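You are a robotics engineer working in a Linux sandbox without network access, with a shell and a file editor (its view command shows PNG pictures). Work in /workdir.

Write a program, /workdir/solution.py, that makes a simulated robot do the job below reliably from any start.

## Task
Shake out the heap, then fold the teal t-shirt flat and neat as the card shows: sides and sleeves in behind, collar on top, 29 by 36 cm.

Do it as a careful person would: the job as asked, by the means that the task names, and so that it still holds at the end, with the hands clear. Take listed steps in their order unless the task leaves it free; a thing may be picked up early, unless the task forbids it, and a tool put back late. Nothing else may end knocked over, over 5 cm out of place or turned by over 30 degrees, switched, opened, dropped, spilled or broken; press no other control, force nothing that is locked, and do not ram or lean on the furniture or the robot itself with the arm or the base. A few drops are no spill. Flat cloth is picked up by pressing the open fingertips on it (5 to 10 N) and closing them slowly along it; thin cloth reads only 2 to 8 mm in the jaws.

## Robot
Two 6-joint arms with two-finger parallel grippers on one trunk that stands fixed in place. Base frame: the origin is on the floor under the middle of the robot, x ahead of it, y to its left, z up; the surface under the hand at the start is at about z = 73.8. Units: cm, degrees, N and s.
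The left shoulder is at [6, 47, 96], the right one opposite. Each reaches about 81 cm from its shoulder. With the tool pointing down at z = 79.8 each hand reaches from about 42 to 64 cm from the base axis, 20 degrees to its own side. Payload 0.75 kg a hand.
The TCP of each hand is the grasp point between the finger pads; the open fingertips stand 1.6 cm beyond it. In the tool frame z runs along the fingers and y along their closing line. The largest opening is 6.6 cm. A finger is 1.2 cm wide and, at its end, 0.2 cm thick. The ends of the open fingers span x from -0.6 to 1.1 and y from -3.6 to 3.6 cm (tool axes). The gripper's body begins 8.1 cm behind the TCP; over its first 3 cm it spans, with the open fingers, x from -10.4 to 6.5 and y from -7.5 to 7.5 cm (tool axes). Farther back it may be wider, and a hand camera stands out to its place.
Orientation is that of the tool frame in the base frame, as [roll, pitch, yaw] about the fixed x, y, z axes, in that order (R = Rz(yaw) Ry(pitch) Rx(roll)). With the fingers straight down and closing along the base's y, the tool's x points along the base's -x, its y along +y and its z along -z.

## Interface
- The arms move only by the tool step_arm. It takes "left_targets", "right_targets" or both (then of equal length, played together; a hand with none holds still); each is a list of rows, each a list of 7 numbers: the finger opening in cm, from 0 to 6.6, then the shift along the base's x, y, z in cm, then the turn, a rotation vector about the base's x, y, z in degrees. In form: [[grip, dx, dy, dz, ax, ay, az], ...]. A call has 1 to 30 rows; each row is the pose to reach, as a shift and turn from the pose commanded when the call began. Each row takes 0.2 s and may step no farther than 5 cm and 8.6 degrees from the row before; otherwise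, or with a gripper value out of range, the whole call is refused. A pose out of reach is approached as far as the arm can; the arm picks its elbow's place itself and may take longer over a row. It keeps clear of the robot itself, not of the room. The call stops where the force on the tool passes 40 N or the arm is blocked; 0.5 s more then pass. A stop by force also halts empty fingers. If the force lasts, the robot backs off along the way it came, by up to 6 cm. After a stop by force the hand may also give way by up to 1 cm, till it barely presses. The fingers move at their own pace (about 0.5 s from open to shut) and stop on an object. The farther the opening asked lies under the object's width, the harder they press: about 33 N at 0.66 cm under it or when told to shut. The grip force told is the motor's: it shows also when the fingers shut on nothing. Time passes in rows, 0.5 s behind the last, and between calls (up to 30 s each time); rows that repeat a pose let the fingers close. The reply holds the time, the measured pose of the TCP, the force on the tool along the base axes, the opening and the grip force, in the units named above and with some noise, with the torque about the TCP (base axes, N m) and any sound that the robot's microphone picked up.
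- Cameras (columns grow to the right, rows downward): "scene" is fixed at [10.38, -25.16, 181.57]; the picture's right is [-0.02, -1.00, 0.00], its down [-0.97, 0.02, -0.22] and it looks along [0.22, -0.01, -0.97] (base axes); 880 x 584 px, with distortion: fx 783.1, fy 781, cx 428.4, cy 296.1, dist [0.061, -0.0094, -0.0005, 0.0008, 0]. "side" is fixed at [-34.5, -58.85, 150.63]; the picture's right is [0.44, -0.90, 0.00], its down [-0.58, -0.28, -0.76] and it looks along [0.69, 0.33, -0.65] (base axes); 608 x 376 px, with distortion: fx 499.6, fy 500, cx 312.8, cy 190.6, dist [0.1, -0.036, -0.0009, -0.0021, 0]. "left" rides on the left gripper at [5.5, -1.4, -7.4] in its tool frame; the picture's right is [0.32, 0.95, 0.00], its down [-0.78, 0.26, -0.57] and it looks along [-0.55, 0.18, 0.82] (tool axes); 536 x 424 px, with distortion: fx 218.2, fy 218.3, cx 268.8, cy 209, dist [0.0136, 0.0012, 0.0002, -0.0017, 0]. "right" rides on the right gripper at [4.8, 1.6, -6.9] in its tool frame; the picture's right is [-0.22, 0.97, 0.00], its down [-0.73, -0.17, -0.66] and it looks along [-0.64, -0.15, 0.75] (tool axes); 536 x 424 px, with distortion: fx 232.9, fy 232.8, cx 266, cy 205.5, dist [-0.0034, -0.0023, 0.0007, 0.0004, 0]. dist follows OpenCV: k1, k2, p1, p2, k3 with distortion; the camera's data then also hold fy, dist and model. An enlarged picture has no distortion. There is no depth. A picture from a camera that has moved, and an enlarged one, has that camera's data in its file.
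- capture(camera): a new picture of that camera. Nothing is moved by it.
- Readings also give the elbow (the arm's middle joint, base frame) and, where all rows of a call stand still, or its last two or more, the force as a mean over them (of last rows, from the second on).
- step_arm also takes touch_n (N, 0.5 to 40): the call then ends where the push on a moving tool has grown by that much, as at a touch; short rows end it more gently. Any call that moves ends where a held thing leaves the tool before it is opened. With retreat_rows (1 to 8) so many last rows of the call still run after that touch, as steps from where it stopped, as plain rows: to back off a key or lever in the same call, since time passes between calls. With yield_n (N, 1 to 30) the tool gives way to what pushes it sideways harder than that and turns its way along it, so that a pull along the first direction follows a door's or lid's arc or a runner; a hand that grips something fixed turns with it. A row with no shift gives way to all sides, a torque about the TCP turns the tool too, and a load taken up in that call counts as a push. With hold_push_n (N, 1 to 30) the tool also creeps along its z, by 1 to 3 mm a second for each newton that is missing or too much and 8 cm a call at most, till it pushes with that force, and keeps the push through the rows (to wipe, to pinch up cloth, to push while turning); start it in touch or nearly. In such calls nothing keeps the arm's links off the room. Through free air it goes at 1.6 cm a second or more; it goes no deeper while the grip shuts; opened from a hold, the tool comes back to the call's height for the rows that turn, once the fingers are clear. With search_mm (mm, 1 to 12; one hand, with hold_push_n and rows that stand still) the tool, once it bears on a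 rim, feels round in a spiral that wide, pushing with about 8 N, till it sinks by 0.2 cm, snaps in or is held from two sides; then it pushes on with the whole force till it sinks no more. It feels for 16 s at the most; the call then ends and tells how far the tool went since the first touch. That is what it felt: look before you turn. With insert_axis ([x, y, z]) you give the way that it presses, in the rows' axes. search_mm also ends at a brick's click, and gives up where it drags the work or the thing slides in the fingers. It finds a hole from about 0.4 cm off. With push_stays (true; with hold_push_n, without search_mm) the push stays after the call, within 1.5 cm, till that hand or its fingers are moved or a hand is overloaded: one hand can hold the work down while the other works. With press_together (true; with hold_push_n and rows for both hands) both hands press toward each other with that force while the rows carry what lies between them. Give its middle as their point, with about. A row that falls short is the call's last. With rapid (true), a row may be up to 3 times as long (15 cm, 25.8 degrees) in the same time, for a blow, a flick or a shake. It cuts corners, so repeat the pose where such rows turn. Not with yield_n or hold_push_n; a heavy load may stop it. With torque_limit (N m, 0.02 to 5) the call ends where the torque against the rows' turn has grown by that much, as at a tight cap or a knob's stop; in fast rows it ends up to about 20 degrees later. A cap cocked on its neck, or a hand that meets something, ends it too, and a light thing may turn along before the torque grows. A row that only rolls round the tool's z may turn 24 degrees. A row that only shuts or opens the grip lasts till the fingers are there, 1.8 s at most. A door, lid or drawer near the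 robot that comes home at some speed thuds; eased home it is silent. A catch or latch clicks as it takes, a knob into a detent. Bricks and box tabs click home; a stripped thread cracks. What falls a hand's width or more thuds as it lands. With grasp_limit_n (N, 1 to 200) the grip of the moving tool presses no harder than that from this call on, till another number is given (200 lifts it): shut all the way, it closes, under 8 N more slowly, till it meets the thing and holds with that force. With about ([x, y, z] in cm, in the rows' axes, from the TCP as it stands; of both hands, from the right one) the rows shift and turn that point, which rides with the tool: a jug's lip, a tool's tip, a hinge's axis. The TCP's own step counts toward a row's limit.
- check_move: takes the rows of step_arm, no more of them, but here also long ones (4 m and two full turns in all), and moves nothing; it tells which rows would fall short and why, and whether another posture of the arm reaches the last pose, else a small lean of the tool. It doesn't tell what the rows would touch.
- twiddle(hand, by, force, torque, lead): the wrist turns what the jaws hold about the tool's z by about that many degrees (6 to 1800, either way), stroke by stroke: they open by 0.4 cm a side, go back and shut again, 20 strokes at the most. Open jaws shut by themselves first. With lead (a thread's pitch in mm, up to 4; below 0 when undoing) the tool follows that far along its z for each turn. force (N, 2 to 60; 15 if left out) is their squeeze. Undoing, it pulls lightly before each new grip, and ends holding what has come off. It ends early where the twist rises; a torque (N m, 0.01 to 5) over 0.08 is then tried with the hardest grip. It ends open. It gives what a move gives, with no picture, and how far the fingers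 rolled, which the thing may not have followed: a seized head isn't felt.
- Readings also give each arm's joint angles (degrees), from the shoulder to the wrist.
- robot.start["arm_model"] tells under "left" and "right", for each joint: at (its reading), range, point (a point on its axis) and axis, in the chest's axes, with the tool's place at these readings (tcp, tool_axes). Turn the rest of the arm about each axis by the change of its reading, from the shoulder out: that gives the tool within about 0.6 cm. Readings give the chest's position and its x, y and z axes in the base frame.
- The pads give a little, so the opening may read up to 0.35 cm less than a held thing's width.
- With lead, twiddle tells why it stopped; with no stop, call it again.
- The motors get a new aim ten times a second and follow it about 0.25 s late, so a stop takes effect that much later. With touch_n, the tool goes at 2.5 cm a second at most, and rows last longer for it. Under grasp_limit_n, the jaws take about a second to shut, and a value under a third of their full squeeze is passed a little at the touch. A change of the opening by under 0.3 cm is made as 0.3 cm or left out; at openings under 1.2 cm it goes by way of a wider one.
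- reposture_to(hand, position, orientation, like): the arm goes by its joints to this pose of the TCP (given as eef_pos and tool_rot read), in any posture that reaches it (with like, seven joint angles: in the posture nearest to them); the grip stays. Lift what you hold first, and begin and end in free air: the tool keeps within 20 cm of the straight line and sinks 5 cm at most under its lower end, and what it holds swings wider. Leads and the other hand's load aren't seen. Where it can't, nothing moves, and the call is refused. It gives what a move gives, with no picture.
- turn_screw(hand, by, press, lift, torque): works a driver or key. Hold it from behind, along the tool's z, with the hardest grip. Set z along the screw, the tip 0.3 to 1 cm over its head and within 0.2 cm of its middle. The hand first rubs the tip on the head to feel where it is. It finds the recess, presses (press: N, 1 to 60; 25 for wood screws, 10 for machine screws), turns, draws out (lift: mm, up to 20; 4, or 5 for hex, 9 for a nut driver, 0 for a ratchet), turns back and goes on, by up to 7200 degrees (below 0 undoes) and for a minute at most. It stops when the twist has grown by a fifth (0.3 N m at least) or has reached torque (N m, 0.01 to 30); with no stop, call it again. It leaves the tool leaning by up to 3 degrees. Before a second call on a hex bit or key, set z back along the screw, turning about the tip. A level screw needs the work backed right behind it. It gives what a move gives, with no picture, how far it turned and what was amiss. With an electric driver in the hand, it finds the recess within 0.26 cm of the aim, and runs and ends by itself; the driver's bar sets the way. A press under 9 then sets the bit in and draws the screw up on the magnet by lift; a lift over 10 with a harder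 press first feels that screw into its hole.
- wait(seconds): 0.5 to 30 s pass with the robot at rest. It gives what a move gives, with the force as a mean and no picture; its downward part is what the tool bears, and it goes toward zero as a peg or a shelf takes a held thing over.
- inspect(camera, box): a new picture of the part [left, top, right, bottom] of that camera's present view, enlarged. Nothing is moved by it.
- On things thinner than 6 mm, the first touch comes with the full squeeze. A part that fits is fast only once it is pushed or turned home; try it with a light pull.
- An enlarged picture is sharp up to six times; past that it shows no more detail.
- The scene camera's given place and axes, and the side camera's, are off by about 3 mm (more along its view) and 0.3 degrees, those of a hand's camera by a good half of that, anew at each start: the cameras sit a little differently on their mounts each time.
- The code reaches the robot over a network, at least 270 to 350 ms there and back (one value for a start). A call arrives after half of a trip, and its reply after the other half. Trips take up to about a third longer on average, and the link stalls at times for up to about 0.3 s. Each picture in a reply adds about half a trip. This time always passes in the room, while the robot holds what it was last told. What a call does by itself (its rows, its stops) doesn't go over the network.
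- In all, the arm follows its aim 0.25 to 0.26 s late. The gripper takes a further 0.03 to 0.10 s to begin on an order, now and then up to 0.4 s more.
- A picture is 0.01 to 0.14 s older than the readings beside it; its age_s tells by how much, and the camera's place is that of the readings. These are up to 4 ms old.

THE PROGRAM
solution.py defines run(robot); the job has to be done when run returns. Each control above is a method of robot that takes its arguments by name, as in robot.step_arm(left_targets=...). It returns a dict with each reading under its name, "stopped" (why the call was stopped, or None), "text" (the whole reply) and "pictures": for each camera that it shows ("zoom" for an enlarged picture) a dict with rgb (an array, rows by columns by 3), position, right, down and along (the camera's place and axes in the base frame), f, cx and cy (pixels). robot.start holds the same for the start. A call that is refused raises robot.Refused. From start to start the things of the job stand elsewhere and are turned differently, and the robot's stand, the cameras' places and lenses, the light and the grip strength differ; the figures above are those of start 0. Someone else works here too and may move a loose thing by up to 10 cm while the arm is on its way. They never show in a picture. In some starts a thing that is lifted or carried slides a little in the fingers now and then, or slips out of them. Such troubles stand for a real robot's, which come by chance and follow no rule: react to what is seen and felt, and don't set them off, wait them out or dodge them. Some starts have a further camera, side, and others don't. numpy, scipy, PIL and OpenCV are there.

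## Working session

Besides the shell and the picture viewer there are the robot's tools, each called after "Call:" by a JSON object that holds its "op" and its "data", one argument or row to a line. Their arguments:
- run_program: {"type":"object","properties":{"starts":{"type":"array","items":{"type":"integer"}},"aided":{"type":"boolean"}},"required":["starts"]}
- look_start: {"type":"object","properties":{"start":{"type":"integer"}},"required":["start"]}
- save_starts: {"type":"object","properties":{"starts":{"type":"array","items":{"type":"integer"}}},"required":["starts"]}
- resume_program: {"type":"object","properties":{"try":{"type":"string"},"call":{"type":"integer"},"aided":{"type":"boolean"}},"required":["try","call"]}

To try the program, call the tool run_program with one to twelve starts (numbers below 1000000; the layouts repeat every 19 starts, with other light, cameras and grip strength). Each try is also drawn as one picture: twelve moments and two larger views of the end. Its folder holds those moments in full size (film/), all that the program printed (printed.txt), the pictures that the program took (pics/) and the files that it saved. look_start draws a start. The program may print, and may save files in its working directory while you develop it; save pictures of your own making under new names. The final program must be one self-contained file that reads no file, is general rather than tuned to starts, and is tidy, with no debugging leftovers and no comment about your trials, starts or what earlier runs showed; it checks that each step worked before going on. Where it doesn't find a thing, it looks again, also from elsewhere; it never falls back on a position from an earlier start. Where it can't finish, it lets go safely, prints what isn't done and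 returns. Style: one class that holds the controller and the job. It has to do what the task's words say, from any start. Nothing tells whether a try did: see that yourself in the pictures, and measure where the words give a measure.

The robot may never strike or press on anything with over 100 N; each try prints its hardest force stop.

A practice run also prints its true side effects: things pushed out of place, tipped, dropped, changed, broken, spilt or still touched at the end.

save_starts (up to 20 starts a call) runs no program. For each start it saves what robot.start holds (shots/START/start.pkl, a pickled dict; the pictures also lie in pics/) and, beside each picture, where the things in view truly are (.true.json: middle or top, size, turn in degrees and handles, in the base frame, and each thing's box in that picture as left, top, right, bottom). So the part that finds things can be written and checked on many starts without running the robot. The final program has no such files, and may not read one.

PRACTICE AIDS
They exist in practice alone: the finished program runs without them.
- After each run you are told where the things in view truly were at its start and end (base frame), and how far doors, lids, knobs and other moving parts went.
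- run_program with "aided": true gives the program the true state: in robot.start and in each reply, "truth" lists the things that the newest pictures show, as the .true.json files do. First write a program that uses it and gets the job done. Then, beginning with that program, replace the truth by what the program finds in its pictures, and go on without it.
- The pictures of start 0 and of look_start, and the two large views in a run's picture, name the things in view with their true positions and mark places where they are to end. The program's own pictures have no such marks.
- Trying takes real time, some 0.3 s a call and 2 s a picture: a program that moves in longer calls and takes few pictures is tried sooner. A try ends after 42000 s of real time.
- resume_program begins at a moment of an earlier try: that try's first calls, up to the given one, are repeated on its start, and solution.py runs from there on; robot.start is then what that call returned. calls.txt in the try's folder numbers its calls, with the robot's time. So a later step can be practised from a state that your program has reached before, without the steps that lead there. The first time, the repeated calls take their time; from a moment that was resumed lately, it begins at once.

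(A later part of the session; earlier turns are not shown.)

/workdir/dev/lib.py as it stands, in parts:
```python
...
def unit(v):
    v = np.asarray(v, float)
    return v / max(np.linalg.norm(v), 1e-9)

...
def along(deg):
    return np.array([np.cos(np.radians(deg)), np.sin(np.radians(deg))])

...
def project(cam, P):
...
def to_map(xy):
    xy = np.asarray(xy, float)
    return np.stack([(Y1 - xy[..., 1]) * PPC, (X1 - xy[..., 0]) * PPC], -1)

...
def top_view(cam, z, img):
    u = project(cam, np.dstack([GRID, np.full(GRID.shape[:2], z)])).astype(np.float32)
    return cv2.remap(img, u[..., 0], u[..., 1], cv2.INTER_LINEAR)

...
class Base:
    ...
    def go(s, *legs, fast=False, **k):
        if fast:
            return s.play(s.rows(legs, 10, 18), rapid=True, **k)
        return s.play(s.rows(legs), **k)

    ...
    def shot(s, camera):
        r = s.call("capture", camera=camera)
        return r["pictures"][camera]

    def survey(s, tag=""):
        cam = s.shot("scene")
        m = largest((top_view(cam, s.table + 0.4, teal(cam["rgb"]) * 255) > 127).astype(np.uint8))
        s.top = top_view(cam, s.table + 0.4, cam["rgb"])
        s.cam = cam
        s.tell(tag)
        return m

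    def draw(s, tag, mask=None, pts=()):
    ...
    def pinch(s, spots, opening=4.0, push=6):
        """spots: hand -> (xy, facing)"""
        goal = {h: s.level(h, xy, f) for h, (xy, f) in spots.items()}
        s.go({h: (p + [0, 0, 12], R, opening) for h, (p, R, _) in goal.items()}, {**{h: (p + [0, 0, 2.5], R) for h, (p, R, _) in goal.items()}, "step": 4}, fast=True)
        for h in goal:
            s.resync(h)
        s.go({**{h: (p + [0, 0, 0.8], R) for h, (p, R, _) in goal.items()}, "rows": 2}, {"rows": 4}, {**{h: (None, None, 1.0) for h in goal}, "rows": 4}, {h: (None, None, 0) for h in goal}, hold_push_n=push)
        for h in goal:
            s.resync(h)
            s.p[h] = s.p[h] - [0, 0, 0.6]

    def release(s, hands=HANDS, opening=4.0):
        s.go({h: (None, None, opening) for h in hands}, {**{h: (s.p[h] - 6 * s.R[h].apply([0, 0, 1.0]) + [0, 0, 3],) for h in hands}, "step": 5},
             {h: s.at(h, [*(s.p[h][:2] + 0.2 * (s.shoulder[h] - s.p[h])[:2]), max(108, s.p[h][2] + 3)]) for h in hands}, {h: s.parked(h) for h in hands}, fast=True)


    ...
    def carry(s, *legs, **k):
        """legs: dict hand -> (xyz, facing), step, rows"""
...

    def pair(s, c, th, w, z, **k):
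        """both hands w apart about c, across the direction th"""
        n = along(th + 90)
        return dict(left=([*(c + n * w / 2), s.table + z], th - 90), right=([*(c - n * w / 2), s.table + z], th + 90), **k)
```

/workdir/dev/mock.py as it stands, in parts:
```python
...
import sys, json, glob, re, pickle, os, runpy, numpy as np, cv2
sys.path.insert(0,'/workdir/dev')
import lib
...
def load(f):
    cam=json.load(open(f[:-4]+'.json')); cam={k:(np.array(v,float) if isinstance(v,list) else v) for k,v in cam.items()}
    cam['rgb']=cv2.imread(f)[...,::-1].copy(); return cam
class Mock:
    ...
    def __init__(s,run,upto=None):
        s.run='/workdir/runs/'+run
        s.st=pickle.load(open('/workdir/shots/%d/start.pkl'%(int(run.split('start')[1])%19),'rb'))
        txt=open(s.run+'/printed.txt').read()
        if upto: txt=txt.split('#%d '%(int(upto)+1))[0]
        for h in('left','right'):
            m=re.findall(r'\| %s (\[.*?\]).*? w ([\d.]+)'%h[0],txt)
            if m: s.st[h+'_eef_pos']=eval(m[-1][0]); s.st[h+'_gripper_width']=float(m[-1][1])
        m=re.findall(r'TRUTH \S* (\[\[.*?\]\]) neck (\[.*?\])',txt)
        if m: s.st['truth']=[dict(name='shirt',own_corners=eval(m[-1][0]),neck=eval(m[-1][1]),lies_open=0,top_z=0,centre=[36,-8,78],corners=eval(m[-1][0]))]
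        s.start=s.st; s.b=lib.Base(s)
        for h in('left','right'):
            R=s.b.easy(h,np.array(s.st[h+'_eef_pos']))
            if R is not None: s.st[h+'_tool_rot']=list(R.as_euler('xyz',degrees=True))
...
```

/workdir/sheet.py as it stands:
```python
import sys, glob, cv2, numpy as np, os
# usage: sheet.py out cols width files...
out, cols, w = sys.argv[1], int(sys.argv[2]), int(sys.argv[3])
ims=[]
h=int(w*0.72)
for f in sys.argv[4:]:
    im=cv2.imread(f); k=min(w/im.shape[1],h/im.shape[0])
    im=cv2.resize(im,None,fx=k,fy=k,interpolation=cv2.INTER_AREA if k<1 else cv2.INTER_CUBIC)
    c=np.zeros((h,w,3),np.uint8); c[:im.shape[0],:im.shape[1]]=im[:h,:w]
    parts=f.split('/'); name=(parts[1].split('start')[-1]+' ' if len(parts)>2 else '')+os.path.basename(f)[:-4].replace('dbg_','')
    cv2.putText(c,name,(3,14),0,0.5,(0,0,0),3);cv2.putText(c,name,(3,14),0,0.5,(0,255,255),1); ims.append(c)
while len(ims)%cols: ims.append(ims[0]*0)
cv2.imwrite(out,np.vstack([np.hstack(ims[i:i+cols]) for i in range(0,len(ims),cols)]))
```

View /workdir/view/a.png

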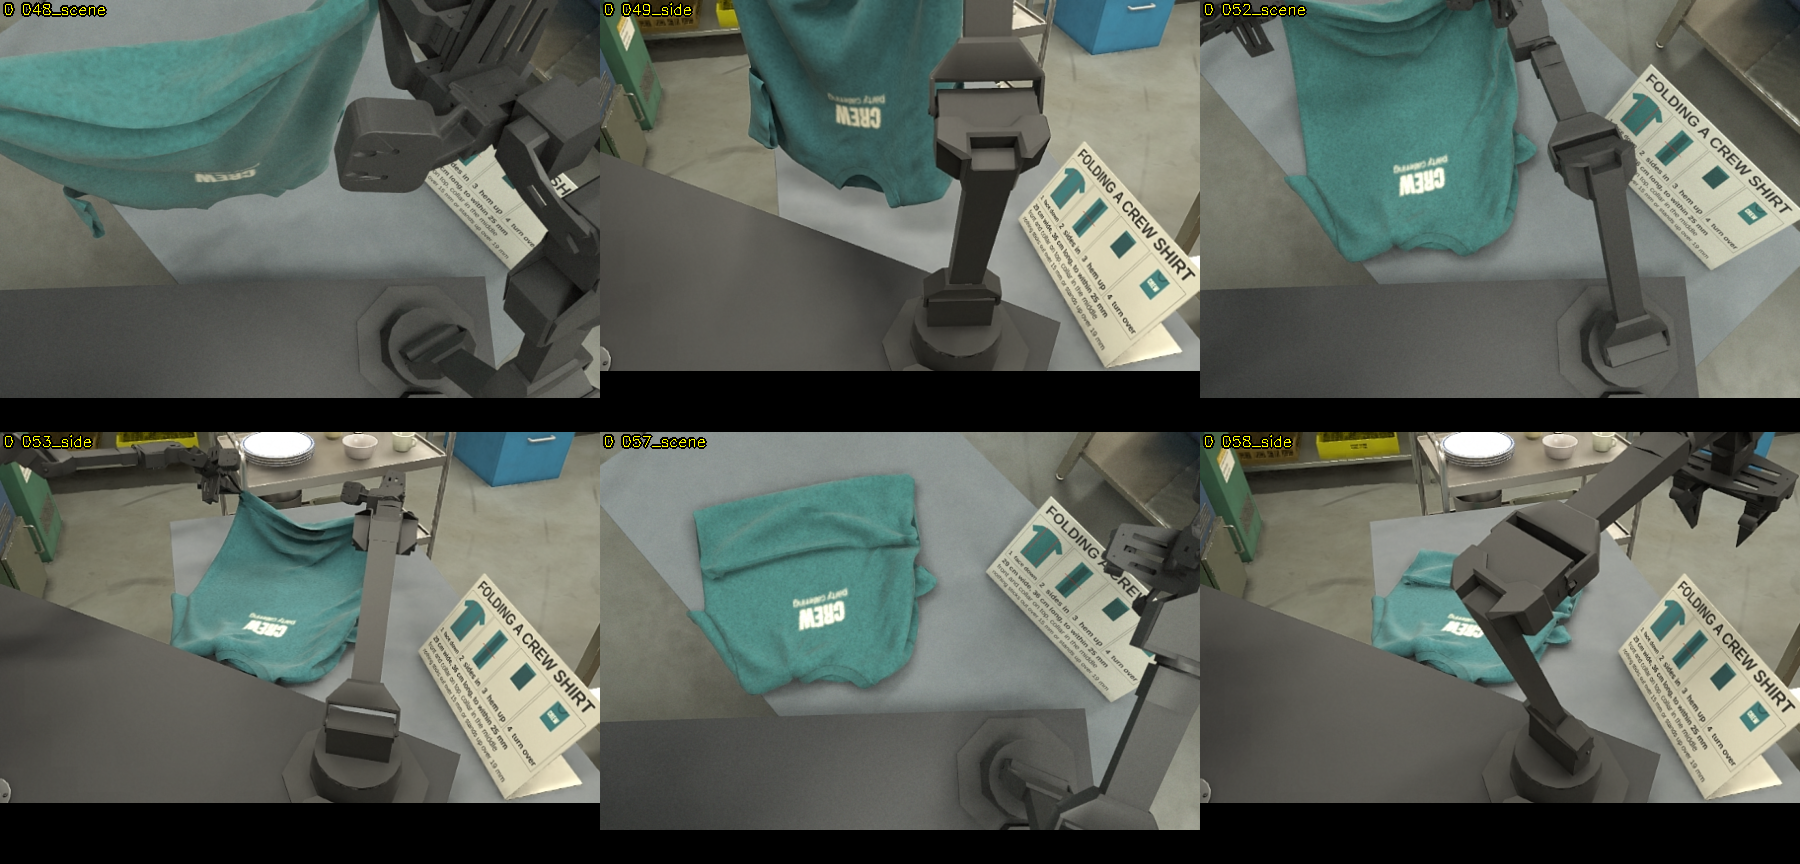

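```bash
cd /workdir; cat > topv.py <<'EOF'
import sys, cv2, numpy as np
sys.path.insert(0,'/workdir/dev')
import lib, mock
# usage: topv.py out z x0 x1 y0 y1 ppc files...
out=sys.argv[1]; z,x0,x1,y0,y1,ppc=map(float,sys.argv[2:8])
ims=[]
for f in sys.argv[8:]:
    cam=mock.load(f)
    Y,X=np.meshgrid(np.arange(y1,y0,-1/ppc),np.arange(x1,x0,-1/ppc))
    u=lib.project(cam,np.dstack([X,Y,X*0+z])).astype(np.float32)
    im=cv2.remap(cam['rgb'][...,::-1].copy(),u[...,0],u[...,1],cv2.INTER_CUBIC)
    for x in range(int(np.ceil(x0/10))*10,int(x1)+1,10):
        cv2.putText(im,str(x),(0,int((x1-x)*ppc)+4),0,0.4,(0,255,255),1)
        for y in range(int(np.ceil(y0/10))*10,int(y1)+1,10):
            cv2.drawMarker(im,(int((y1-y)*ppc),int((x1-x)*ppc)),(0,255,255),cv2.MARKER_CROSS,5)
            cv2.putText(im,str(y),(int((y1-y)*ppc)-10,12),0,0.4,(0,255,255),1)
    ims.append(im)
cv2.imwrite(out,np.hstack(ims))
EOF
python3 topv.py view/a.png 74.3 15 80 -50 25 11 runs/007_start0/pics/052_scene.png runs/007_start0/pics/057_scene.png
```

```text
(no output)
```

View /workdir/view/a.png

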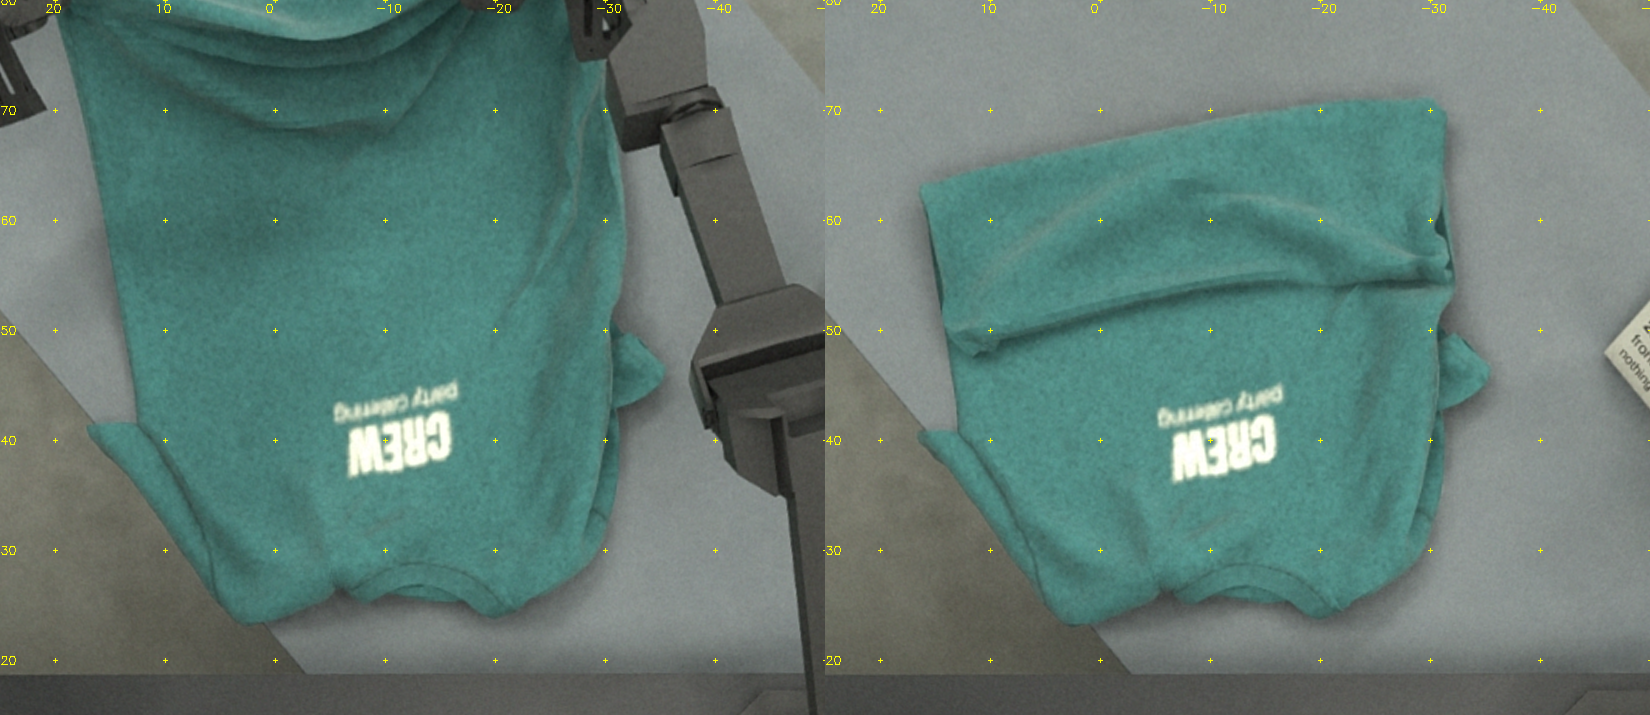

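```bash
cd /workdir; cat > dev/e7.py <<'EOF'

def run(robot):
    s = Base(robot)
    s.survey()
    s.pinch({"left": (np.array([25.6, 1.8]), -88), "right": (np.array([28.3, -27.5]), 115)})
    th = 8; d = along(th); c = np.array([36, -11.])
    P = lambda a, z, w=30.5, **k: s.pair(c + a * d, th, w, z, **k)
    s.carry(P(-4, 12, 29.5, step=4), P(8, 40), P(10, 70), P(-2, 72), P(-2, 66), P(-2, 72), {"rows": 3})
    s.survey("hang"); s.shot("side"); s.shot("left")
    s.carry(P(-8, 70), P(0, 64, step=3), P(34, 36, step=5), P(34, 32, step=4))
    s.survey("down"); s.shot("side")
    s.carry(P(26, 29, step=4), P(4, 8, step=4), P(0, 2.5, step=3))
    s.release()
    m = s.survey("laid"); s.draw("laid", m); s.shot("side")
EOF
cat dev/lib.py dev/e7.py > solution.py; python3 dev/mock.py 007_start0 | grep -E "MOCK|UNRE|Error"
```

```text
Traceback (most recent call last):
  File "/workdir/dev/mock.py", line 49, in <module>
    runpy.run_path('/workdir/solution.py')['run'](Mock(*sys.argv[1:]))
    ~~~~~~~~~~~~~~~~~~~~~~~~~~~~~~~~~~~~~~~~~~~~~^^^^^^^^^^^^^^^^^^^^^
  File "/workdir/solution.py", line 326, in run
    s.survey("hang"); s.shot("side"); s.shot("left")
                                      ~~~~~~^^^^^^^^
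  File "/workdir/solution.py", line 196, in shot
    r = s.call("capture", camera=camera)
  File "/workdir/solution.py", line 103, in call
    r = getattr(s.robot, name)(**k)
  File "/workdir/dev/mock.py", line 44, in capture
    return dict(text='',stopped=None,pictures={camera:load(sorted(glob.glob(s.run+'/pics/*_%s.png'%camera))[-1])})
                                                           ~~~~~~~~~~~~~~~~~~~~~~~~~~~~~~~~~~~~~~~~~~~~~~~~^^^^
IndexError: list index out of range
```

Call:
{"op": "resume_program", "data": {
  "try": "007_start0",
  "call": 39,
  "aided": true
}}

```text
start 0: the program ran to its end; ended at 139 s after 14 calls; force stops 0; side effects: none; picture: runs/008_start0/film.png
truly, at the start (base frame, cm): teal t-shirt middle [35.5, -13.3, 78.2], its own corners (two of the hem, then the upper outer ends) [[42.1, -20.0, 74.2], [33.3, -13.7, 74.0], [50.2, -11.4, 75.0], [35.3, -22.4, 74.0]], the middle of its top edge [30.8, -2.9, 74.3], 12% lying open; folding card middle [37.9, -62.9, 83.7], turned -141.0 degrees
truly, at the end (base frame, cm): teal t-shirt middle [49.5, -7.8, 75.4], its own corners (two of the hem, then the upper outer ends) [[36.7, -24.1, 74.0], [46.8, 2.2, 74.4], [46.6, 13.3, 74.0], [53.4, -29.2, 74.0]], the middle of its top edge [34.3, -10.9, 74.2], 37% lying open; folding card middle [37.9, -62.9, 83.7], turned -141.0 degrees
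#1 capture real 1/1
   TRUTH  [[54.2, -32.1, 75.5], [47.5, 9.9, 74.4], [32.7, 11.5, 61.0], [45.3, -33.4, 74.0]] neck [28.2, -14.1, 74.0] open 0.55 top 78.2
#2 step_arm real 4/5 t=100.3 | l [25.55, 1.79, 78.66] err [-0.1 -0.   0.8] F [0.2, -1.0, 1.1] w 3.98 gf 0.1 | r [27.67, -27.43, 78.48] err [-0.6  0.1  0.6] F [0.0, 0.4, 1.6] w 3.95 gf 0.0 stops so far: 1, the hardest at 40 N
#3 step_arm real 191/196 t=118.3 | l [25.3, 1.72, 75.84] err [-0.3 -0.1 -0.4] F [-0.2, -0.9, 8.1] w 0.45 gf 20.8 | r [28.28, -27.41, 75.63] err [-0.   0.1 -0.6] F [0.0, 0.8, 7.5] w 0.75 gf 3.8 stops so far: 1, the hardest at 40 N
#4 step_arm real 51/246 t=124.0 | l [32.87, 3.13, 145.96] err [ 1.  -0.7  0.2] F [-2.6, 3.3, -4.7] w 0.40 gf 20.2 | r [36.45, -26.29, 146.35] err [0.3 0.1 0.5] F [-1.1, -0.2, -3.8] w 0.23 gf 26.2 stops so far: 1, the hardest at 40 N
#5 capture real 3/250
   TRUTH hang [[46.6, -21.9, 83.9], [43.0, 1.5, 90.6], [33.1, 4.5, 127.5], [38.5, -30.1, 125.6]] neck [32.2, -12.5, 138.8] open 0.11 top 147.4
#6 capture real 4/253
#7 capture real 3/256
#8 step_arm real 30/286 t=129.8 | l [67.58, 8.89, 105.47] err [ 0.   0.1 -0.3] F [-2.2, 1.3, -2.0] w 0.35 gf 33.1 | r [71.58, -21.27, 105.2] err [-0.2  0.1 -0.6] F [-4.0, -2.2, -1.1] w 0.23 gf 26.6 stops so far: 1, the hardest at 40 N
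#9 capture real 3/289
   TRUTH down [[40.3, -23.9, 74.0], [50.3, 2.7, 74.5], [67.9, 16.1, 87.7], [71.8, -26.4, 84.5]] neck [68.5, -7.3, 97.3] open 0.35 top 105.8
#10 capture real 4/294
#11 step_arm real 32/325 t=134.6 | l [34.43, 4.29, 77.21] err [0.6 0.2 0.9] F [0.7, -0.8, 0.7] w 0.35 gf 33.3 | r [37.97, -26.16, 76.95] err [-0.2 -0.1  0.7] F [0.5, 1.4, 1.5] w 0.23 gf 25.9 stops so far: 1, the hardest at 40 N
#12 step_arm real 17/343 t=137.8 | l [32.16, 47.42, 116.27] err [ 0.2 -0.6  0.3] F [0.7, 0.7, -0.4] w 6.55 gf 0.1 | r [31.92, -57.77, 116.4] err [-0.1  0.2  0.4] F [-0.5, 0.4, -1.5] w 6.60 gf 0.1 stops so far: 1, the hardest at 40 N
#13 capture real 1/344
   TRUTH laid [[36.7, -24.1, 74.0], [46.8, 2.2, 74.4], [46.6, 13.3, 74.0], [53.4, -29.2, 74.0]] neck [34.3, -10.9, 74.2] open 0.37 top 79.7
#14 capture real 1/345
```

```bash
cd /workdir; sed -i "s#sorted(glob.glob(s.run+'/pics/\*_%s.png'%camera))\[-1\]#sorted(glob.glob(s.run+'/pics/*_%s.png'%camera) or ['/workdir/shots/0/pics/000_%s.png'%camera])[-1]#" dev/mock.py; python3 sheet.py view/a.png 3 600 $(ls runs/008_start0/pics/*.png | tail -7 | head -6)
```

```text
(no output)
```

View /workdir/view/a.png

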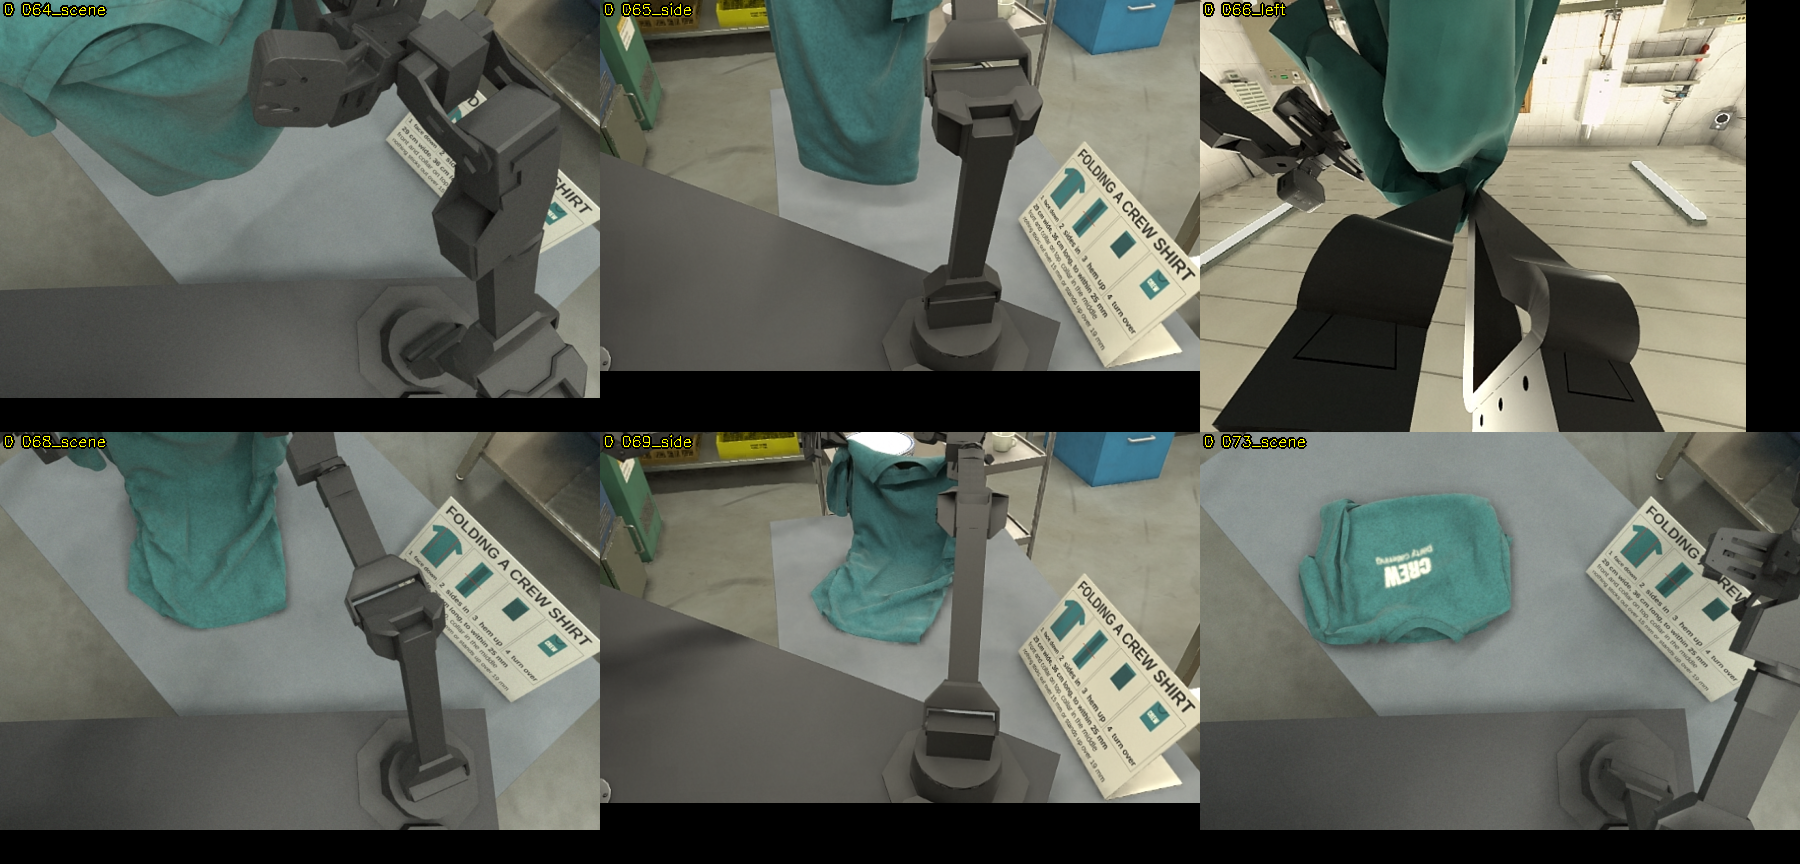

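```bash
cd /workdir; cat >> dev/lib.py <<'EOF'

    def tension(s):
        n = unit(s.p["left"] - s.p["right"])
        return float((np.array(s.last["right_force"]) - s.last["left_force"]) @ n / 2)

    def stretch(s, want=5.0, most=8):
        for _ in range(most):
            t = s.tension()
            print("   tension %.1f span %.1f" % (t, np.linalg.norm(np.array(s.last["left_eef_pos"]) - s.last["right_eef_pos"])))
            if t > want:
                break
            n = unit((s.p["left"] - s.p["right"]) * [1, 1, 0]) * (1.2 if t < 2.5 else 0.6)
            if not s.go({"left": (s.p["left"] + n,), "right": (s.p["right"] - n,)}):
                break
        return np.linalg.norm((s.p["left"] - s.p["right"])[:2])
EOF
python3 - <<'EOF'
import re
t=open('/workdir/dev/lib.py').read()
t=t.replace('''    def pair(s, c, th, w, z, **k):''','''    def pair(s, c, th, w, z, dz=(0, 0), **k):''').replace('s.table + z], th - 90)','s.table + z + dz[0]], th - 90)').replace('s.table + z], th + 90)','s.table + z + dz[1]], th + 90)')
t=t.replace('''"rows": 2}, {"rows": 4}, {**{h: (None, None, 1.0) for h in goal}, "rows": 4}, {h: (None, None, 0) for h in goal}, hold_push_n=push)''','''"rows": 2}, {"rows": 4}, {**{h: (None, None, 0) for h in goal}, "rows": 2}, hold_push_n=push)''')
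open('/workdir/dev/lib.py','w').write(t)
EOF
cat > dev/e8.py <<'EOF'

def run(robot):
    s = Base(robot)
    s.release(["right"])
    s.pinch({"right": (np.array([24.8, 0.5]), 85)})
    T = s.table
    s.carry(dict(left=([66, 20, T + 25], -80), right=([28, -12, T + 25], 90), step=5))
    th = 0; d = along(th); c = np.array([0, -8.])
    P = lambda a, z, w, **k: s.pair(c + a * d, th, w, z, (8, 0), **k)
    s.carry(P(45, 45, 55), P(36, 58, 58))
    w = s.stretch()
    s.carry(P(36, 52, w, step=8), P(36, 60, w, step=8), P(36, 52, w, step=8), P(36, 60, w, step=8), {"rows": 2})
    s.survey("hang"); s.shot("side")
    s.carry(P(23, 58, w), P(24, 52, w, step=3), P(30, 48, w, step=3), P(70, 10, w, step=5), P(74, 5, w, step=3))
    s.survey("down"); s.shot("side")
    s.carry(dict(left=([71, -8 + w / 2, T + 9], None), right=([75, -8 - w / 2, T + 2.2], None), step=2), dict(left=([66, -8 + w / 2, T + 2.8], None), step=3))
    s.release()
    m = s.survey("laid"); s.shot("side")
EOF
cat dev/lib.py dev/e8.py > solution.py; python3 dev/mock.py 007_start0 7 | grep -E "MOCK|UNRE|Error"
```

```text
(no output)
```

Call:
{"op": "resume_program", "data": {
  "try": "007_start0",
  "call": 35,
  "aided": true
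}}

```text
start 0: the program ran to its end; ended at 119 s after 19 calls; force stops 0; side effects: crew shirt is still touched; picture: runs/009_start0/film.png
truly, at the start (base frame, cm): teal t-shirt middle [35.5, -13.3, 78.2], its own corners (two of the hem, then the upper outer ends) [[42.1, -20.0, 74.2], [33.3, -13.7, 74.0], [50.2, -11.4, 75.0], [35.3, -22.4, 74.0]], the middle of its top edge [30.8, -2.9, 74.3], 12% lying open; folding card middle [37.9, -62.9, 83.7], turned -141.0 degrees
truly, at the end (base frame, cm): teal t-shirt middle [58.8, -13.3, 74.5], its own corners (two of the hem, then the upper outer ends) [[41.8, 17.3, 71.7], [63.6, 16.8, 75.6], [60.6, -25.1, 74.9], [30.5, -29.7, 74.0]], the middle of its top edge [64.4, -43.3, 74.0], 70% lying open
real 9/116 t=98.4 | l [36.92, 21.01, 139.74] err [ 0.9 -1.2 -0.1] F [2.1, -2.8, 2.7] w 0.23 gf 21.2 | r [36.62, -37.5, 132.28] err [0.6 0.7 0.5] F [2.7, 2.8, 3.5] w 0.30 gf 33.3 stops so far: 1, the hardest at 40 N
   tension 2.8 span 59.0
#7 step_arm real 6/123 t=99.4 | l [37.02, 21.53, 139.86] err [ 1.  -1.3  0.1] F [1.3, -4.1, 2.8] w 0.23 gf 21.5 | r [36.62, -37.93, 132.21] err [0.6 0.9 0.4] F [2.8, 2.9, 2.9] w 0.30 gf 33.4 stops so far: 1, the hardest at 40 N
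   tension 3.5 span 60.0
#8 step_arm real 7/130 t=100.7 | l [36.86, 21.93, 139.59] err [ 0.9 -1.5 -0.2] F [2.4, -6.1, 3.5] w 0.23 gf 21.6 | r [36.58, -38.4, 132.14] err [0.6 1.  0.3] F [1.3, 4.2, 0.7] w 0.30 gf 33.0 stops so far: 1, the hardest at 40 N
   tension 4.9 span 60.8
#9 step_arm real 6/136 t=101.8 | l [36.78, 22.3, 139.52] err [ 0.8 -1.7 -0.3] F [2.2, -5.6, 3.3] w 0.23 gf 21.4 | r [36.49, -38.86, 132.17] err [0.5 1.1 0.4] F [2.1, 5.9, 3.3] w 0.30 gf 32.4 stops so far: 1, the hardest at 40 N
   tension 5.7 span 61.6
#10 step_arm real 22/159 t=104.5 | l [36.32, 22.69, 141.84] err [ 0.3 -1.3  0. ] F [-0.3, -5.2, -2.3] w 0.25 gf 21.4 | r [36.16, -38.91, 134.9] err [0.2 1.1 1.1] F [-1.5, 5.1, -4.6] w 0.30 gf 32.7 stops so far: 1, the hardest at 40 N
#11 capture real 4/163
   TRUTH hang [[45.1, 16.0, 96.7], [37.4, 20.3, 139.4], [34.7, -26.0, 119.0], [39.2, -29.9, 85.2]] neck [34.6, -43.1, 119.2] open 0.11 top 141.3
#12 capture real 6/170
#13 step_arm real 52/221 t=111.6 | l [73.18, 21.87, 86.14] err [-0.8 -2.1 -0.7] F [-5.1, -1.1, -0.5] w 0.23 gf 21.0 | r [73.59, -37.51, 79.14] err [-0.4  2.5  0.3] F [-0.3, 2.9, 0.4] w 0.30 gf 33.0 stops so far: 1, the hardest at 40 N
#14 capture real 5/226
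   TRUTH down [[41.6, 17.3, 72.1], [73.5, 20.1, 83.5], [60.9, -26.4, 74.9], [30.2, -29.3, 74.0]] neck [63.3, -44.4, 74.0] open 0.72 top 85.3
#15 capture real 5/231
#16 step_arm real 18/250 t=114.8 | l [65.67, 22.27, 76.94] err [-0.3 -1.7  0.3] F [-3.4, -1.9, 2.3] w 0.23 gf 21.5 | r [74.55, -37.3, 76.38] err [-0.5  2.7  0.4] F [-0.8, 3.6, 2.2] w 0.30 gf 33.1 stops so far: 1, the hardest at 40 N
#17 step_arm real 24/274 t=117.3 | l [66.23, 24.4, 76.56] err [ 34.2 -23.6 -39.4] F [-2.9, 2.1, 0.2] w 4.03 gf 0.2 | r [74.47, -35.45, 76.73] err [ 42.5  22.5 -39.3] F [1.8, 0.4, 1.6] w 3.98 gf 0.1 stops so far: 1, the hardest at 40 N
#18 capture real 4/278
   TRUTH laid [[41.8, 17.3, 71.7], [63.6, 16.8, 75.6], [60.6, -25.1, 74.9], [30.5, -29.7, 74.0]] neck [64.4, -43.3, 74.0] open 0.7 top 77.6
#19 capture real 7/286
```

```bash
cd /workdir; cut -c1-260 runs/009_start0/printed.txt | head -8; python3 sheet.py view/a.png 3 600 $(ls runs/009_start0/pics/*.png | tail -6)
```

```text
#1 step_arm real 31/31 t=88.3 | r [32.73, -58.23, 117.03] err [ 0.7 -0.2  1. ] F [1.0, -1.6, 0.5] w 6.55 gf 0.0 stops so far: 1, the hardest at 40 N
#2 step_arm real 22/53 t=91.2 | r [25.25, 0.15, 78.82] err [ 0.4 -0.4  0.9] F [0.3, 0.9, 1.3] w 3.95 gf 0.1 stops so far: 1, the hardest at 40 N
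#3 step_arm real 9/62 t=92.5 | r [24.95, 0.38, 75.99] err [ 0.1 -0.1 -0.2] F [0.5, 0.2, 1.0] w 3.95 gf 0.0 stops so far: 1, the hardest at 40 N
#4 step_arm real 20/82 t=94.5 | l [66.31, 19.78, 96.34] err [ 0.3 -0.2 -2.5] F [2.0, -0.8, -1.1] w 0.23 gf 21.2 | r [28.11, -11.93, 98.44] err [ 0.1  0.1 -0.4] F [0.5, 0.6, -1.3] w 0.30 gf 32.6 stops so far: 1, the hardest at 40 N
#5 step_arm real 26/108 t=97.2 | l [37.33, 20.24, 139.32] err [ 1.3 -0.8 -0.5] F [0.7, -1.3, -2.6] w 0.23 gf 21.2 | r [36.76, -36.68, 131.99] err [0.8 0.3 0.2] F [0.3, 0.6, -1.9] w 0.30 gf 32.5 stops so far: 1, the hardest at 40 N
   tension 1.0 span 57.4
#6 step_arm real 9/116 t=98.4 | l [36.92, 21.01, 139.74] err [ 0.9 -1.2 -0.1] F [2.1, -2.8, 2.7] w 0.23 gf 21.2 | r [36.62, -37.5, 132.28] err [0.6 0.7 0.5] F [2.7, 2.8, 3.5] w 0.30 gf 33.3 stops so far: 1, the hardest at 40 N
   tension 2.8 span 59.0
```

View /workdir/view/a.png

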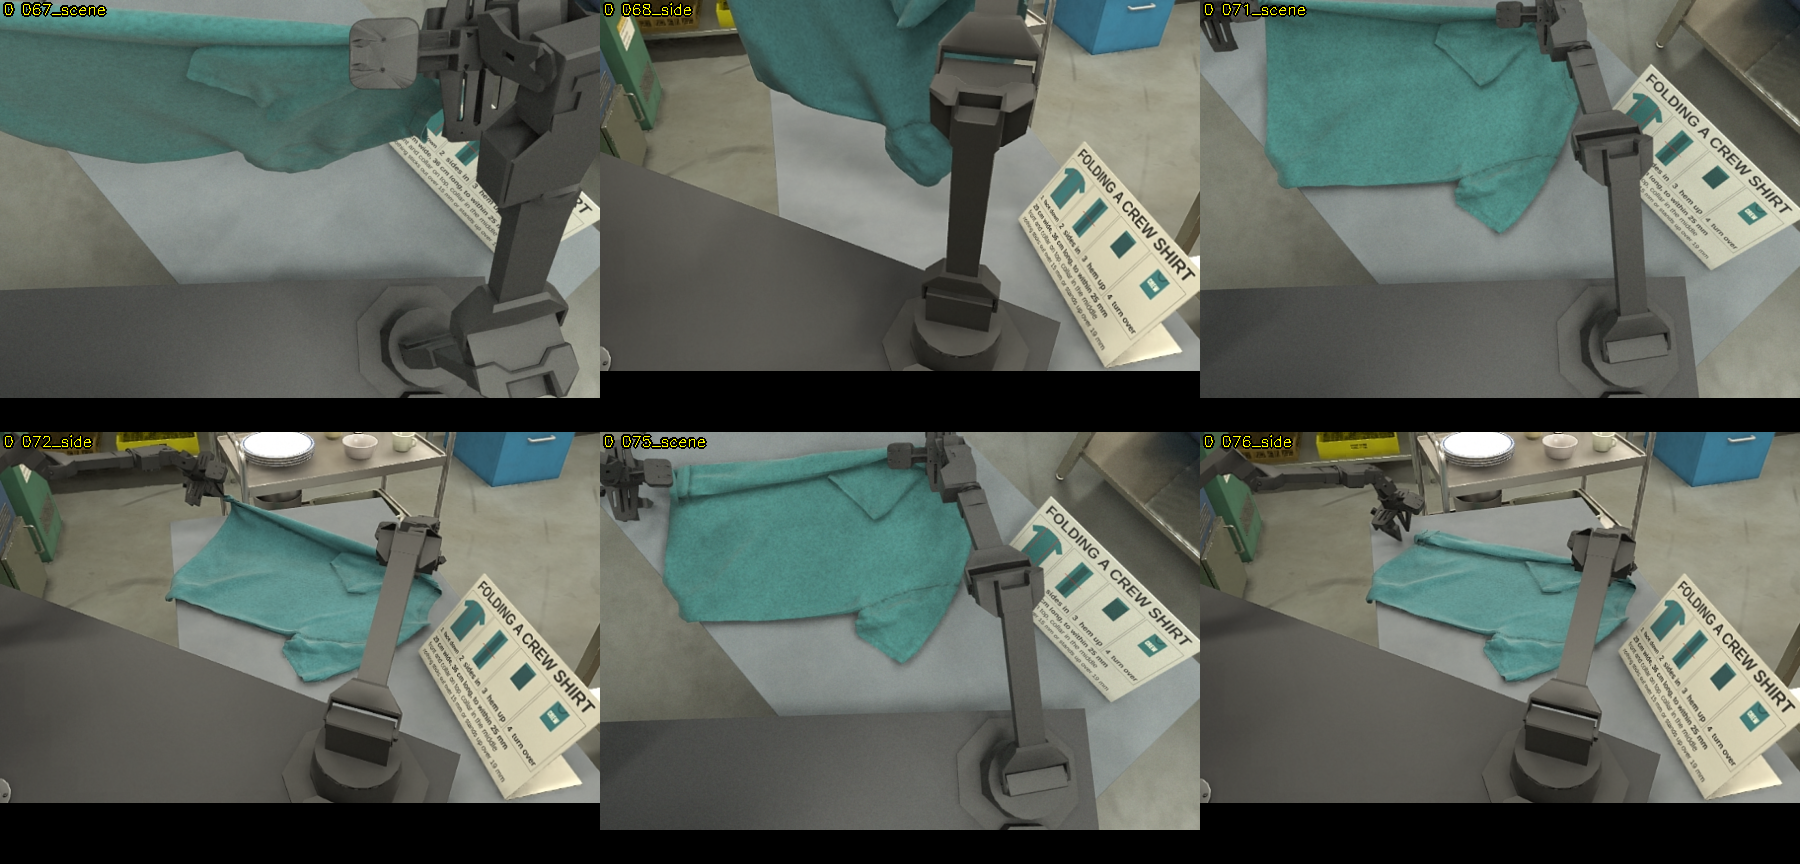

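```bash
cd /workdir; python3 topv.py view/a.png 74.3 20 85 -55 30 14 runs/009_start0/pics/075_scene.png; tail -20 runs/009_start0/calls.txt | tr '\n' ';'; python3 -c "
import pickle;d=pickle.load(open('shots/0/start.pkl','rb'));print(d.keys());print(d['text'])"
```

```text
35 84.6 s step_arm;36 88.3 s step_arm;37 91.2 s step_arm;38 92.5 s step_arm;39 94.5 s step_arm;40 97.2 s step_arm;41 98.4 s step_arm;42 99.4 s step_arm;43 100.7 s step_arm;44 101.8 s step_arm;45 104.5 s step_arm;46 104.9 s capture;47 105.5 s capture;48 111.6 s step_arm;49 112.0 s capture;50 112.6 s capture;51 114.8 s step_arm;52 117.3 s step_arm;53 117.7 s capture;54 118.4 s capture;dict_keys(['stopped', 'text', 'clock', 'left_eef_pos', 'left_tool_rot', 'left_force', 'left_ft_torque', 'left_gripper_width', 'left_grip_force', 'left_joint angles', 'left_elbow', 'right_eef_pos', 'right_tool_rot', 'right_force', 'right_ft_torque', 'right_gripper_width', 'right_grip_force', 'right_joint angles', 'right_elbow', 'chest position', 'chest axes', 'pictures', 'arm_model'])
clock: 0.0
left_eef_pos: [35.15, 1.75, 100.79]
left_tool_rot: [179.1, -0.6, 179.7]
left_force: [0.5, -0.7, -0.6]
left_ft_torque: [0.02, -0.02, 0.0]
left_gripper_width: 6.6
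left_grip_force: 0.0
left_joint angles: [57.2, 43.9, 0.0, 32.1, 0.0, 105.1, 56.9]
left_elbow: [19.61, 25.92, 113.49]
right_eef_pos: [35.52, -32.09, 104.88]
right_tool_rot: [-179.5, -0.7, -179.9]
right_force: [-0.7, 0.5, -0.2]
right_ft_torque: [-0.01, 0.02, 0.0]
right_gripper_width: 6.6
right_grip_force: 0.1
right_joint angles: [26.9, -4.9, 0.0, 97.8, -0.1, 87.9, 26.7]
right_elbow: [8.99, -45.52, 126.41]
chest position: [-0.0, 0.01, 95.99]
chest axes: [[1.0, 0.0001, 0.0], [-0.0001, 1.0, 0.0], [0.0, 0.0, 1.0]]
```

View /workdir/view/a.png

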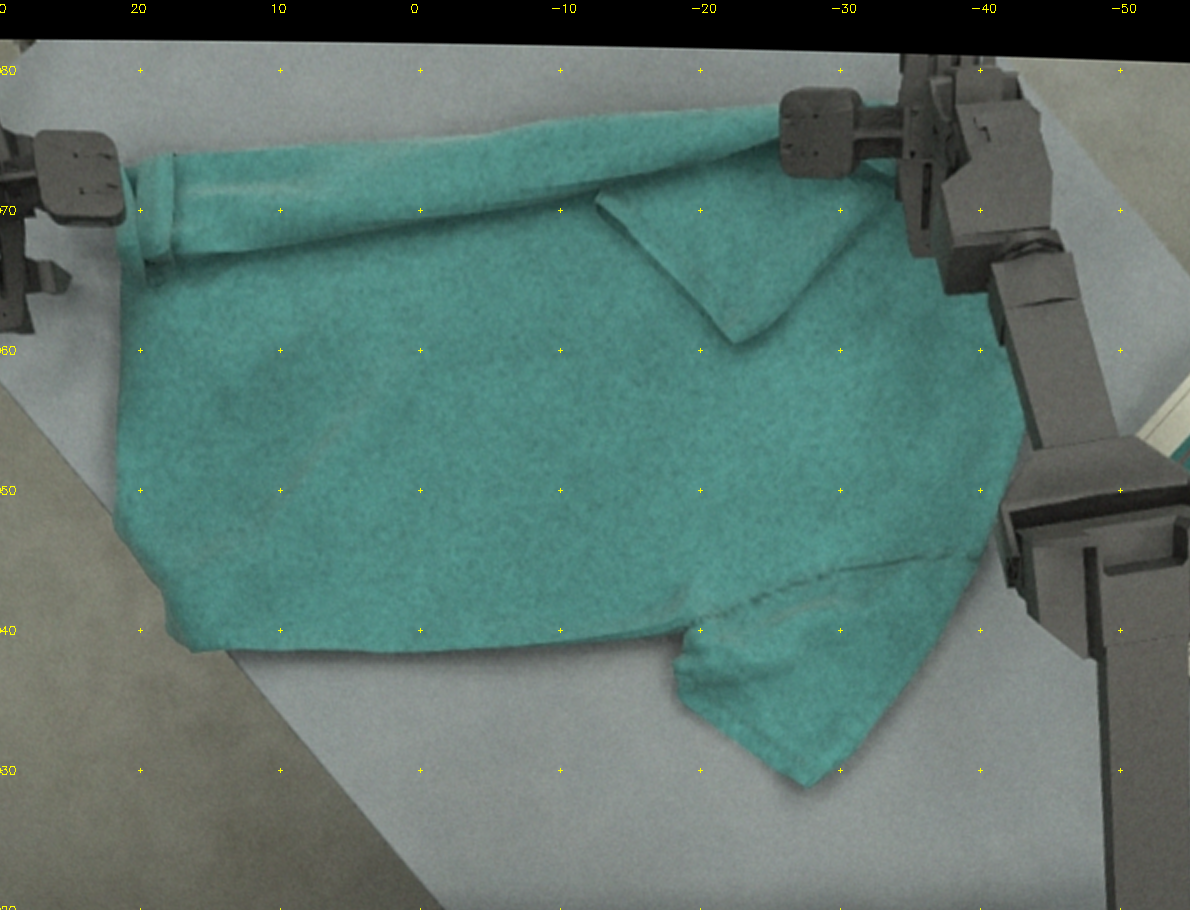

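```bash
cd /workdir; cat dev/tab.py | head -60; cat > dev/lay.py <<'EOF'
import pickle, json, glob, numpy as np, cv2, sys
sys.path.insert(0,'/workdir/dev')
from lib import *
tabs=pickle.load(open('/workdir/dev/tables.pkl','rb'))
print(tabs[0] if not isinstance(tabs,dict) else list(tabs.items())[0])
ims=[]
for i in range(19):
    st=pickle.load(open('/workdir/shots/%d/start.pkl'%i,'rb'))
    card=None
    for f in glob.glob('/workdir/shots/%d/pics/*.true.json'%i):
        for t in json.load(open(f))['things']:
            if 'card' in t['name']: card=t
    im=top_view(st['pictures']['scene'],74,st['pictures']['scene']['rgb'])[...,::-1].copy()
    if card:
        c=np.array(card['centre'][:2]); a=along(card['yaw'])*18; b=along(card['yaw']+90)*7.15
        P=np.array([c+a+b,c+a-b,c-a-b,c-a+b]); print(i,card['centre'],card['yaw'],P.round(0).tolist())
        cv2.polylines(im,[to_map(P).astype(np.int32)],True,(0,0,255),2)
    for y in (47,-47): cv2.circle(im,tuple(to_map([6,y]).astype(int).tolist()),71*4,(0,255,255),1)
    cv2.putText(im,str(i),(70,100),0,1.2,(0,255,255),2)
    ims.append(cv2.resize(im[60:500,60:640],None,fx=.6,fy=.6,interpolation=cv2.INTER_AREA))
ims.append(ims[0]*0)
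cv2.imwrite('/workdir/view/a.png',np.vstack([np.hstack(ims[i:i+5]) for i in range(0,20,5)]))
EOF
python3 dev/lay.py
```

```text
import sys; sys.path.insert(0,'dev')
from lib import *
import json
from scipy import ndimage as ni
def edge(feat,valid,angs,offs,ts,origin):
    best=None
    for a in angs:
        u=along(a); v=along(a-90)
        P=origin+offs[:,None,None]*v+ts[None,:,None]*u
        def smp(img,P):
            m=to_map(P).astype(np.float32); return cv2.remap(img,m[...,0],m[...,1],cv2.INTER_LINEAR)
        d=smp(feat,P+0.8*v)-smp(feat,P-0.8*v); ok=(smp(valid,P+1.5*v)>.99)&(smp(valid,P-1.5*v)>.99)
        yield a,np.clip(d,-.05,.05)*ok
ims=[];res={}
for i in range(19):
    d=pickle.load(open(f'shots/{i}/start.pkl','rb'))
    th=[t for c in ('scene','side','left','right') for t in json.load(open(f'shots/{i}/pics/000_{c}.true.json'))['things']]
    card=[t for t in th if 'card' in t['name']]
    z=min(c[2] for c in th[0]['own_corners'])-.15
    cam=d['pictures']['scene']
    top=top_view(cam,z,cam['rgb']); valid=top_view(cam,z,(1-cv2.dilate(teal(cam['rgb']),np.ones((7,7)))).astype(np.float32))
    c=np.log(cv2.GaussianBlur(top.astype(np.float32),(0,0),1)+3)
    feat=c[...,2]-(c[...,0]+c[...,1])/2
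    o=np.array([20.,0]); out=[]
    offs=np.arange(-15,15,.25)
    sc=[(s.sum(1).max(),a,offs[s.sum(1).argmax()]) for a,s in edge(feat,valid,np.arange(30,60,.5),offs,np.arange(0,65,.5),o)]
    _,a,v0=max(sc)
    offs=np.arange(55,90,.25)
    _,s=next(edge(feat,valid,[a],offs,np.arange(-65,65,.5),o)); v1=offs[s.sum(1).argmin()]
    offs=np.arange(45,85,.25)
    _,s2=next(edge(feat,valid,[a+90],offs,-np.arange(v0,v1,.5),o)); u1=offs[s2.sum(1).argmin()]
    cs=''
    if card:
        q=np.array(card[0]['centre'][:2])-o; cs=(round(q@along(a)-u1,1),round(q@along(a-90)-v0,1),card[0]['yaw']+180-a)
    q=np.array(th[0]['centre'][:2])-o
    print(i,'z',round(z,1),'ang',a,'v0',v0,'width',v1-v0,'u1',u1,round(s2.sum(1).min(),1),cs,'heap',round(q@along(a),1),round(q@along(a-90)-v0,1))
    res[i]=dict(z=z,a=a,v0=v0,v1=v1,u1=u1,card=card[0] if card else None,heap=th[0]['centre'])
    im=top[...,::-1].copy()
    P=[o+u*along(a)+v*along(a-90) for u,v in((-60,v0),(u1,v0),(u1,v1),(-60,v1))]
    cv2.polylines(im,[to_map(P).astype(int)],False,(0,0,255),1)
    if card:
        c=card[0]; P=[c['centre'][:2]+along(c['yaw'])*18*p+along(c['yaw']+90)*7.15*q for p,q in((1,1),(1,-1),(-1,-1),(-1,1))]
        cv2.polylines(im,[to_map(P).astype(int)],True,(255,0,0),1)
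    ims.append(cv2.resize(im,None,fx=.6,fy=.6,interpolation=cv2.INTER_AREA))
pickle.dump(res,open('dev/tables.pkl','wb'))
ims.append(ims[0]*0)
cv2.imwrite('view/m.png',np.vstack([np.hstack(ims[r*4:r*4+4]) for r in range(5)]))
(0, {'z': 73.85, 'a': np.float64(38.5), 'v0': np.float64(0.5), 'v1': np.float64(87.5), 'u1': np.float64(65.25), 'card': {'name': 'folding card', 'centre': [37.9, -62.9, 83.7], 'size': [36.0, 14.3, 19.6], 'yaw': -141.0, 'tilt': 0, 'foot_top_z': [73.8, 93.5], 'box': [581, 91, 889, 397]}, 'heap': [35.5, -13.3, 78.2]})
0 [37.9, -62.9, 83.7] -141.0 [[28.0, -80.0], [19.0, -69.0], [47.0, -46.0], [56.0, -57.0]]
2 [38.1, -54.3, 83.3] -147.0 [[27.0, -70.0], [19.0, -58.0], [49.0, -39.0], [57.0, -50.0]]
3 [36.0, -61.6, 83.2] -149.0 [[24.0, -77.0], [17.0, -65.0], [48.0, -46.0], [55.0, -58.0]]
5 [36.3, -55.1, 83.8] -136.0 [[28.0, -73.0], [18.0, -62.0], [44.0, -37.0], [54.0, -48.0]]
6 [35.0, -49.8, 83.1] -118.0 [[33.0, -69.0], [20.0, -62.0], [37.0, -31.0], [50.0, -37.0]]
8 [32.0, -56.7, 82.9] -118.0 [[30.0, -76.0], [17.0, -69.0], [34.0, -37.0], [47.0, -44.0]]
9 [32.5, -56.7, 83.0] -112.0 [[32.0, -76.0], [19.0, -71.0], [33.0, -37.0], [46.0, -43.0]]
11 [30.9, -59.3, 83.3] -139.0 [[22.0, -77.0], [13.0, -66.0], [40.0, -42.0], [49.0, -53.0]]
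16 [43.4, -54.9, 83.0] -156.0 [[30.0, -69.0], [24.0, -56.0], [57.0, -41.0], [63.0, -54.0]]
17 [37.4, -53.2, 83.3] -144.0 [[27.0, -70.0], [19.0, -58.0], [48.0, -37.0], [56.0, -48.0]]
```

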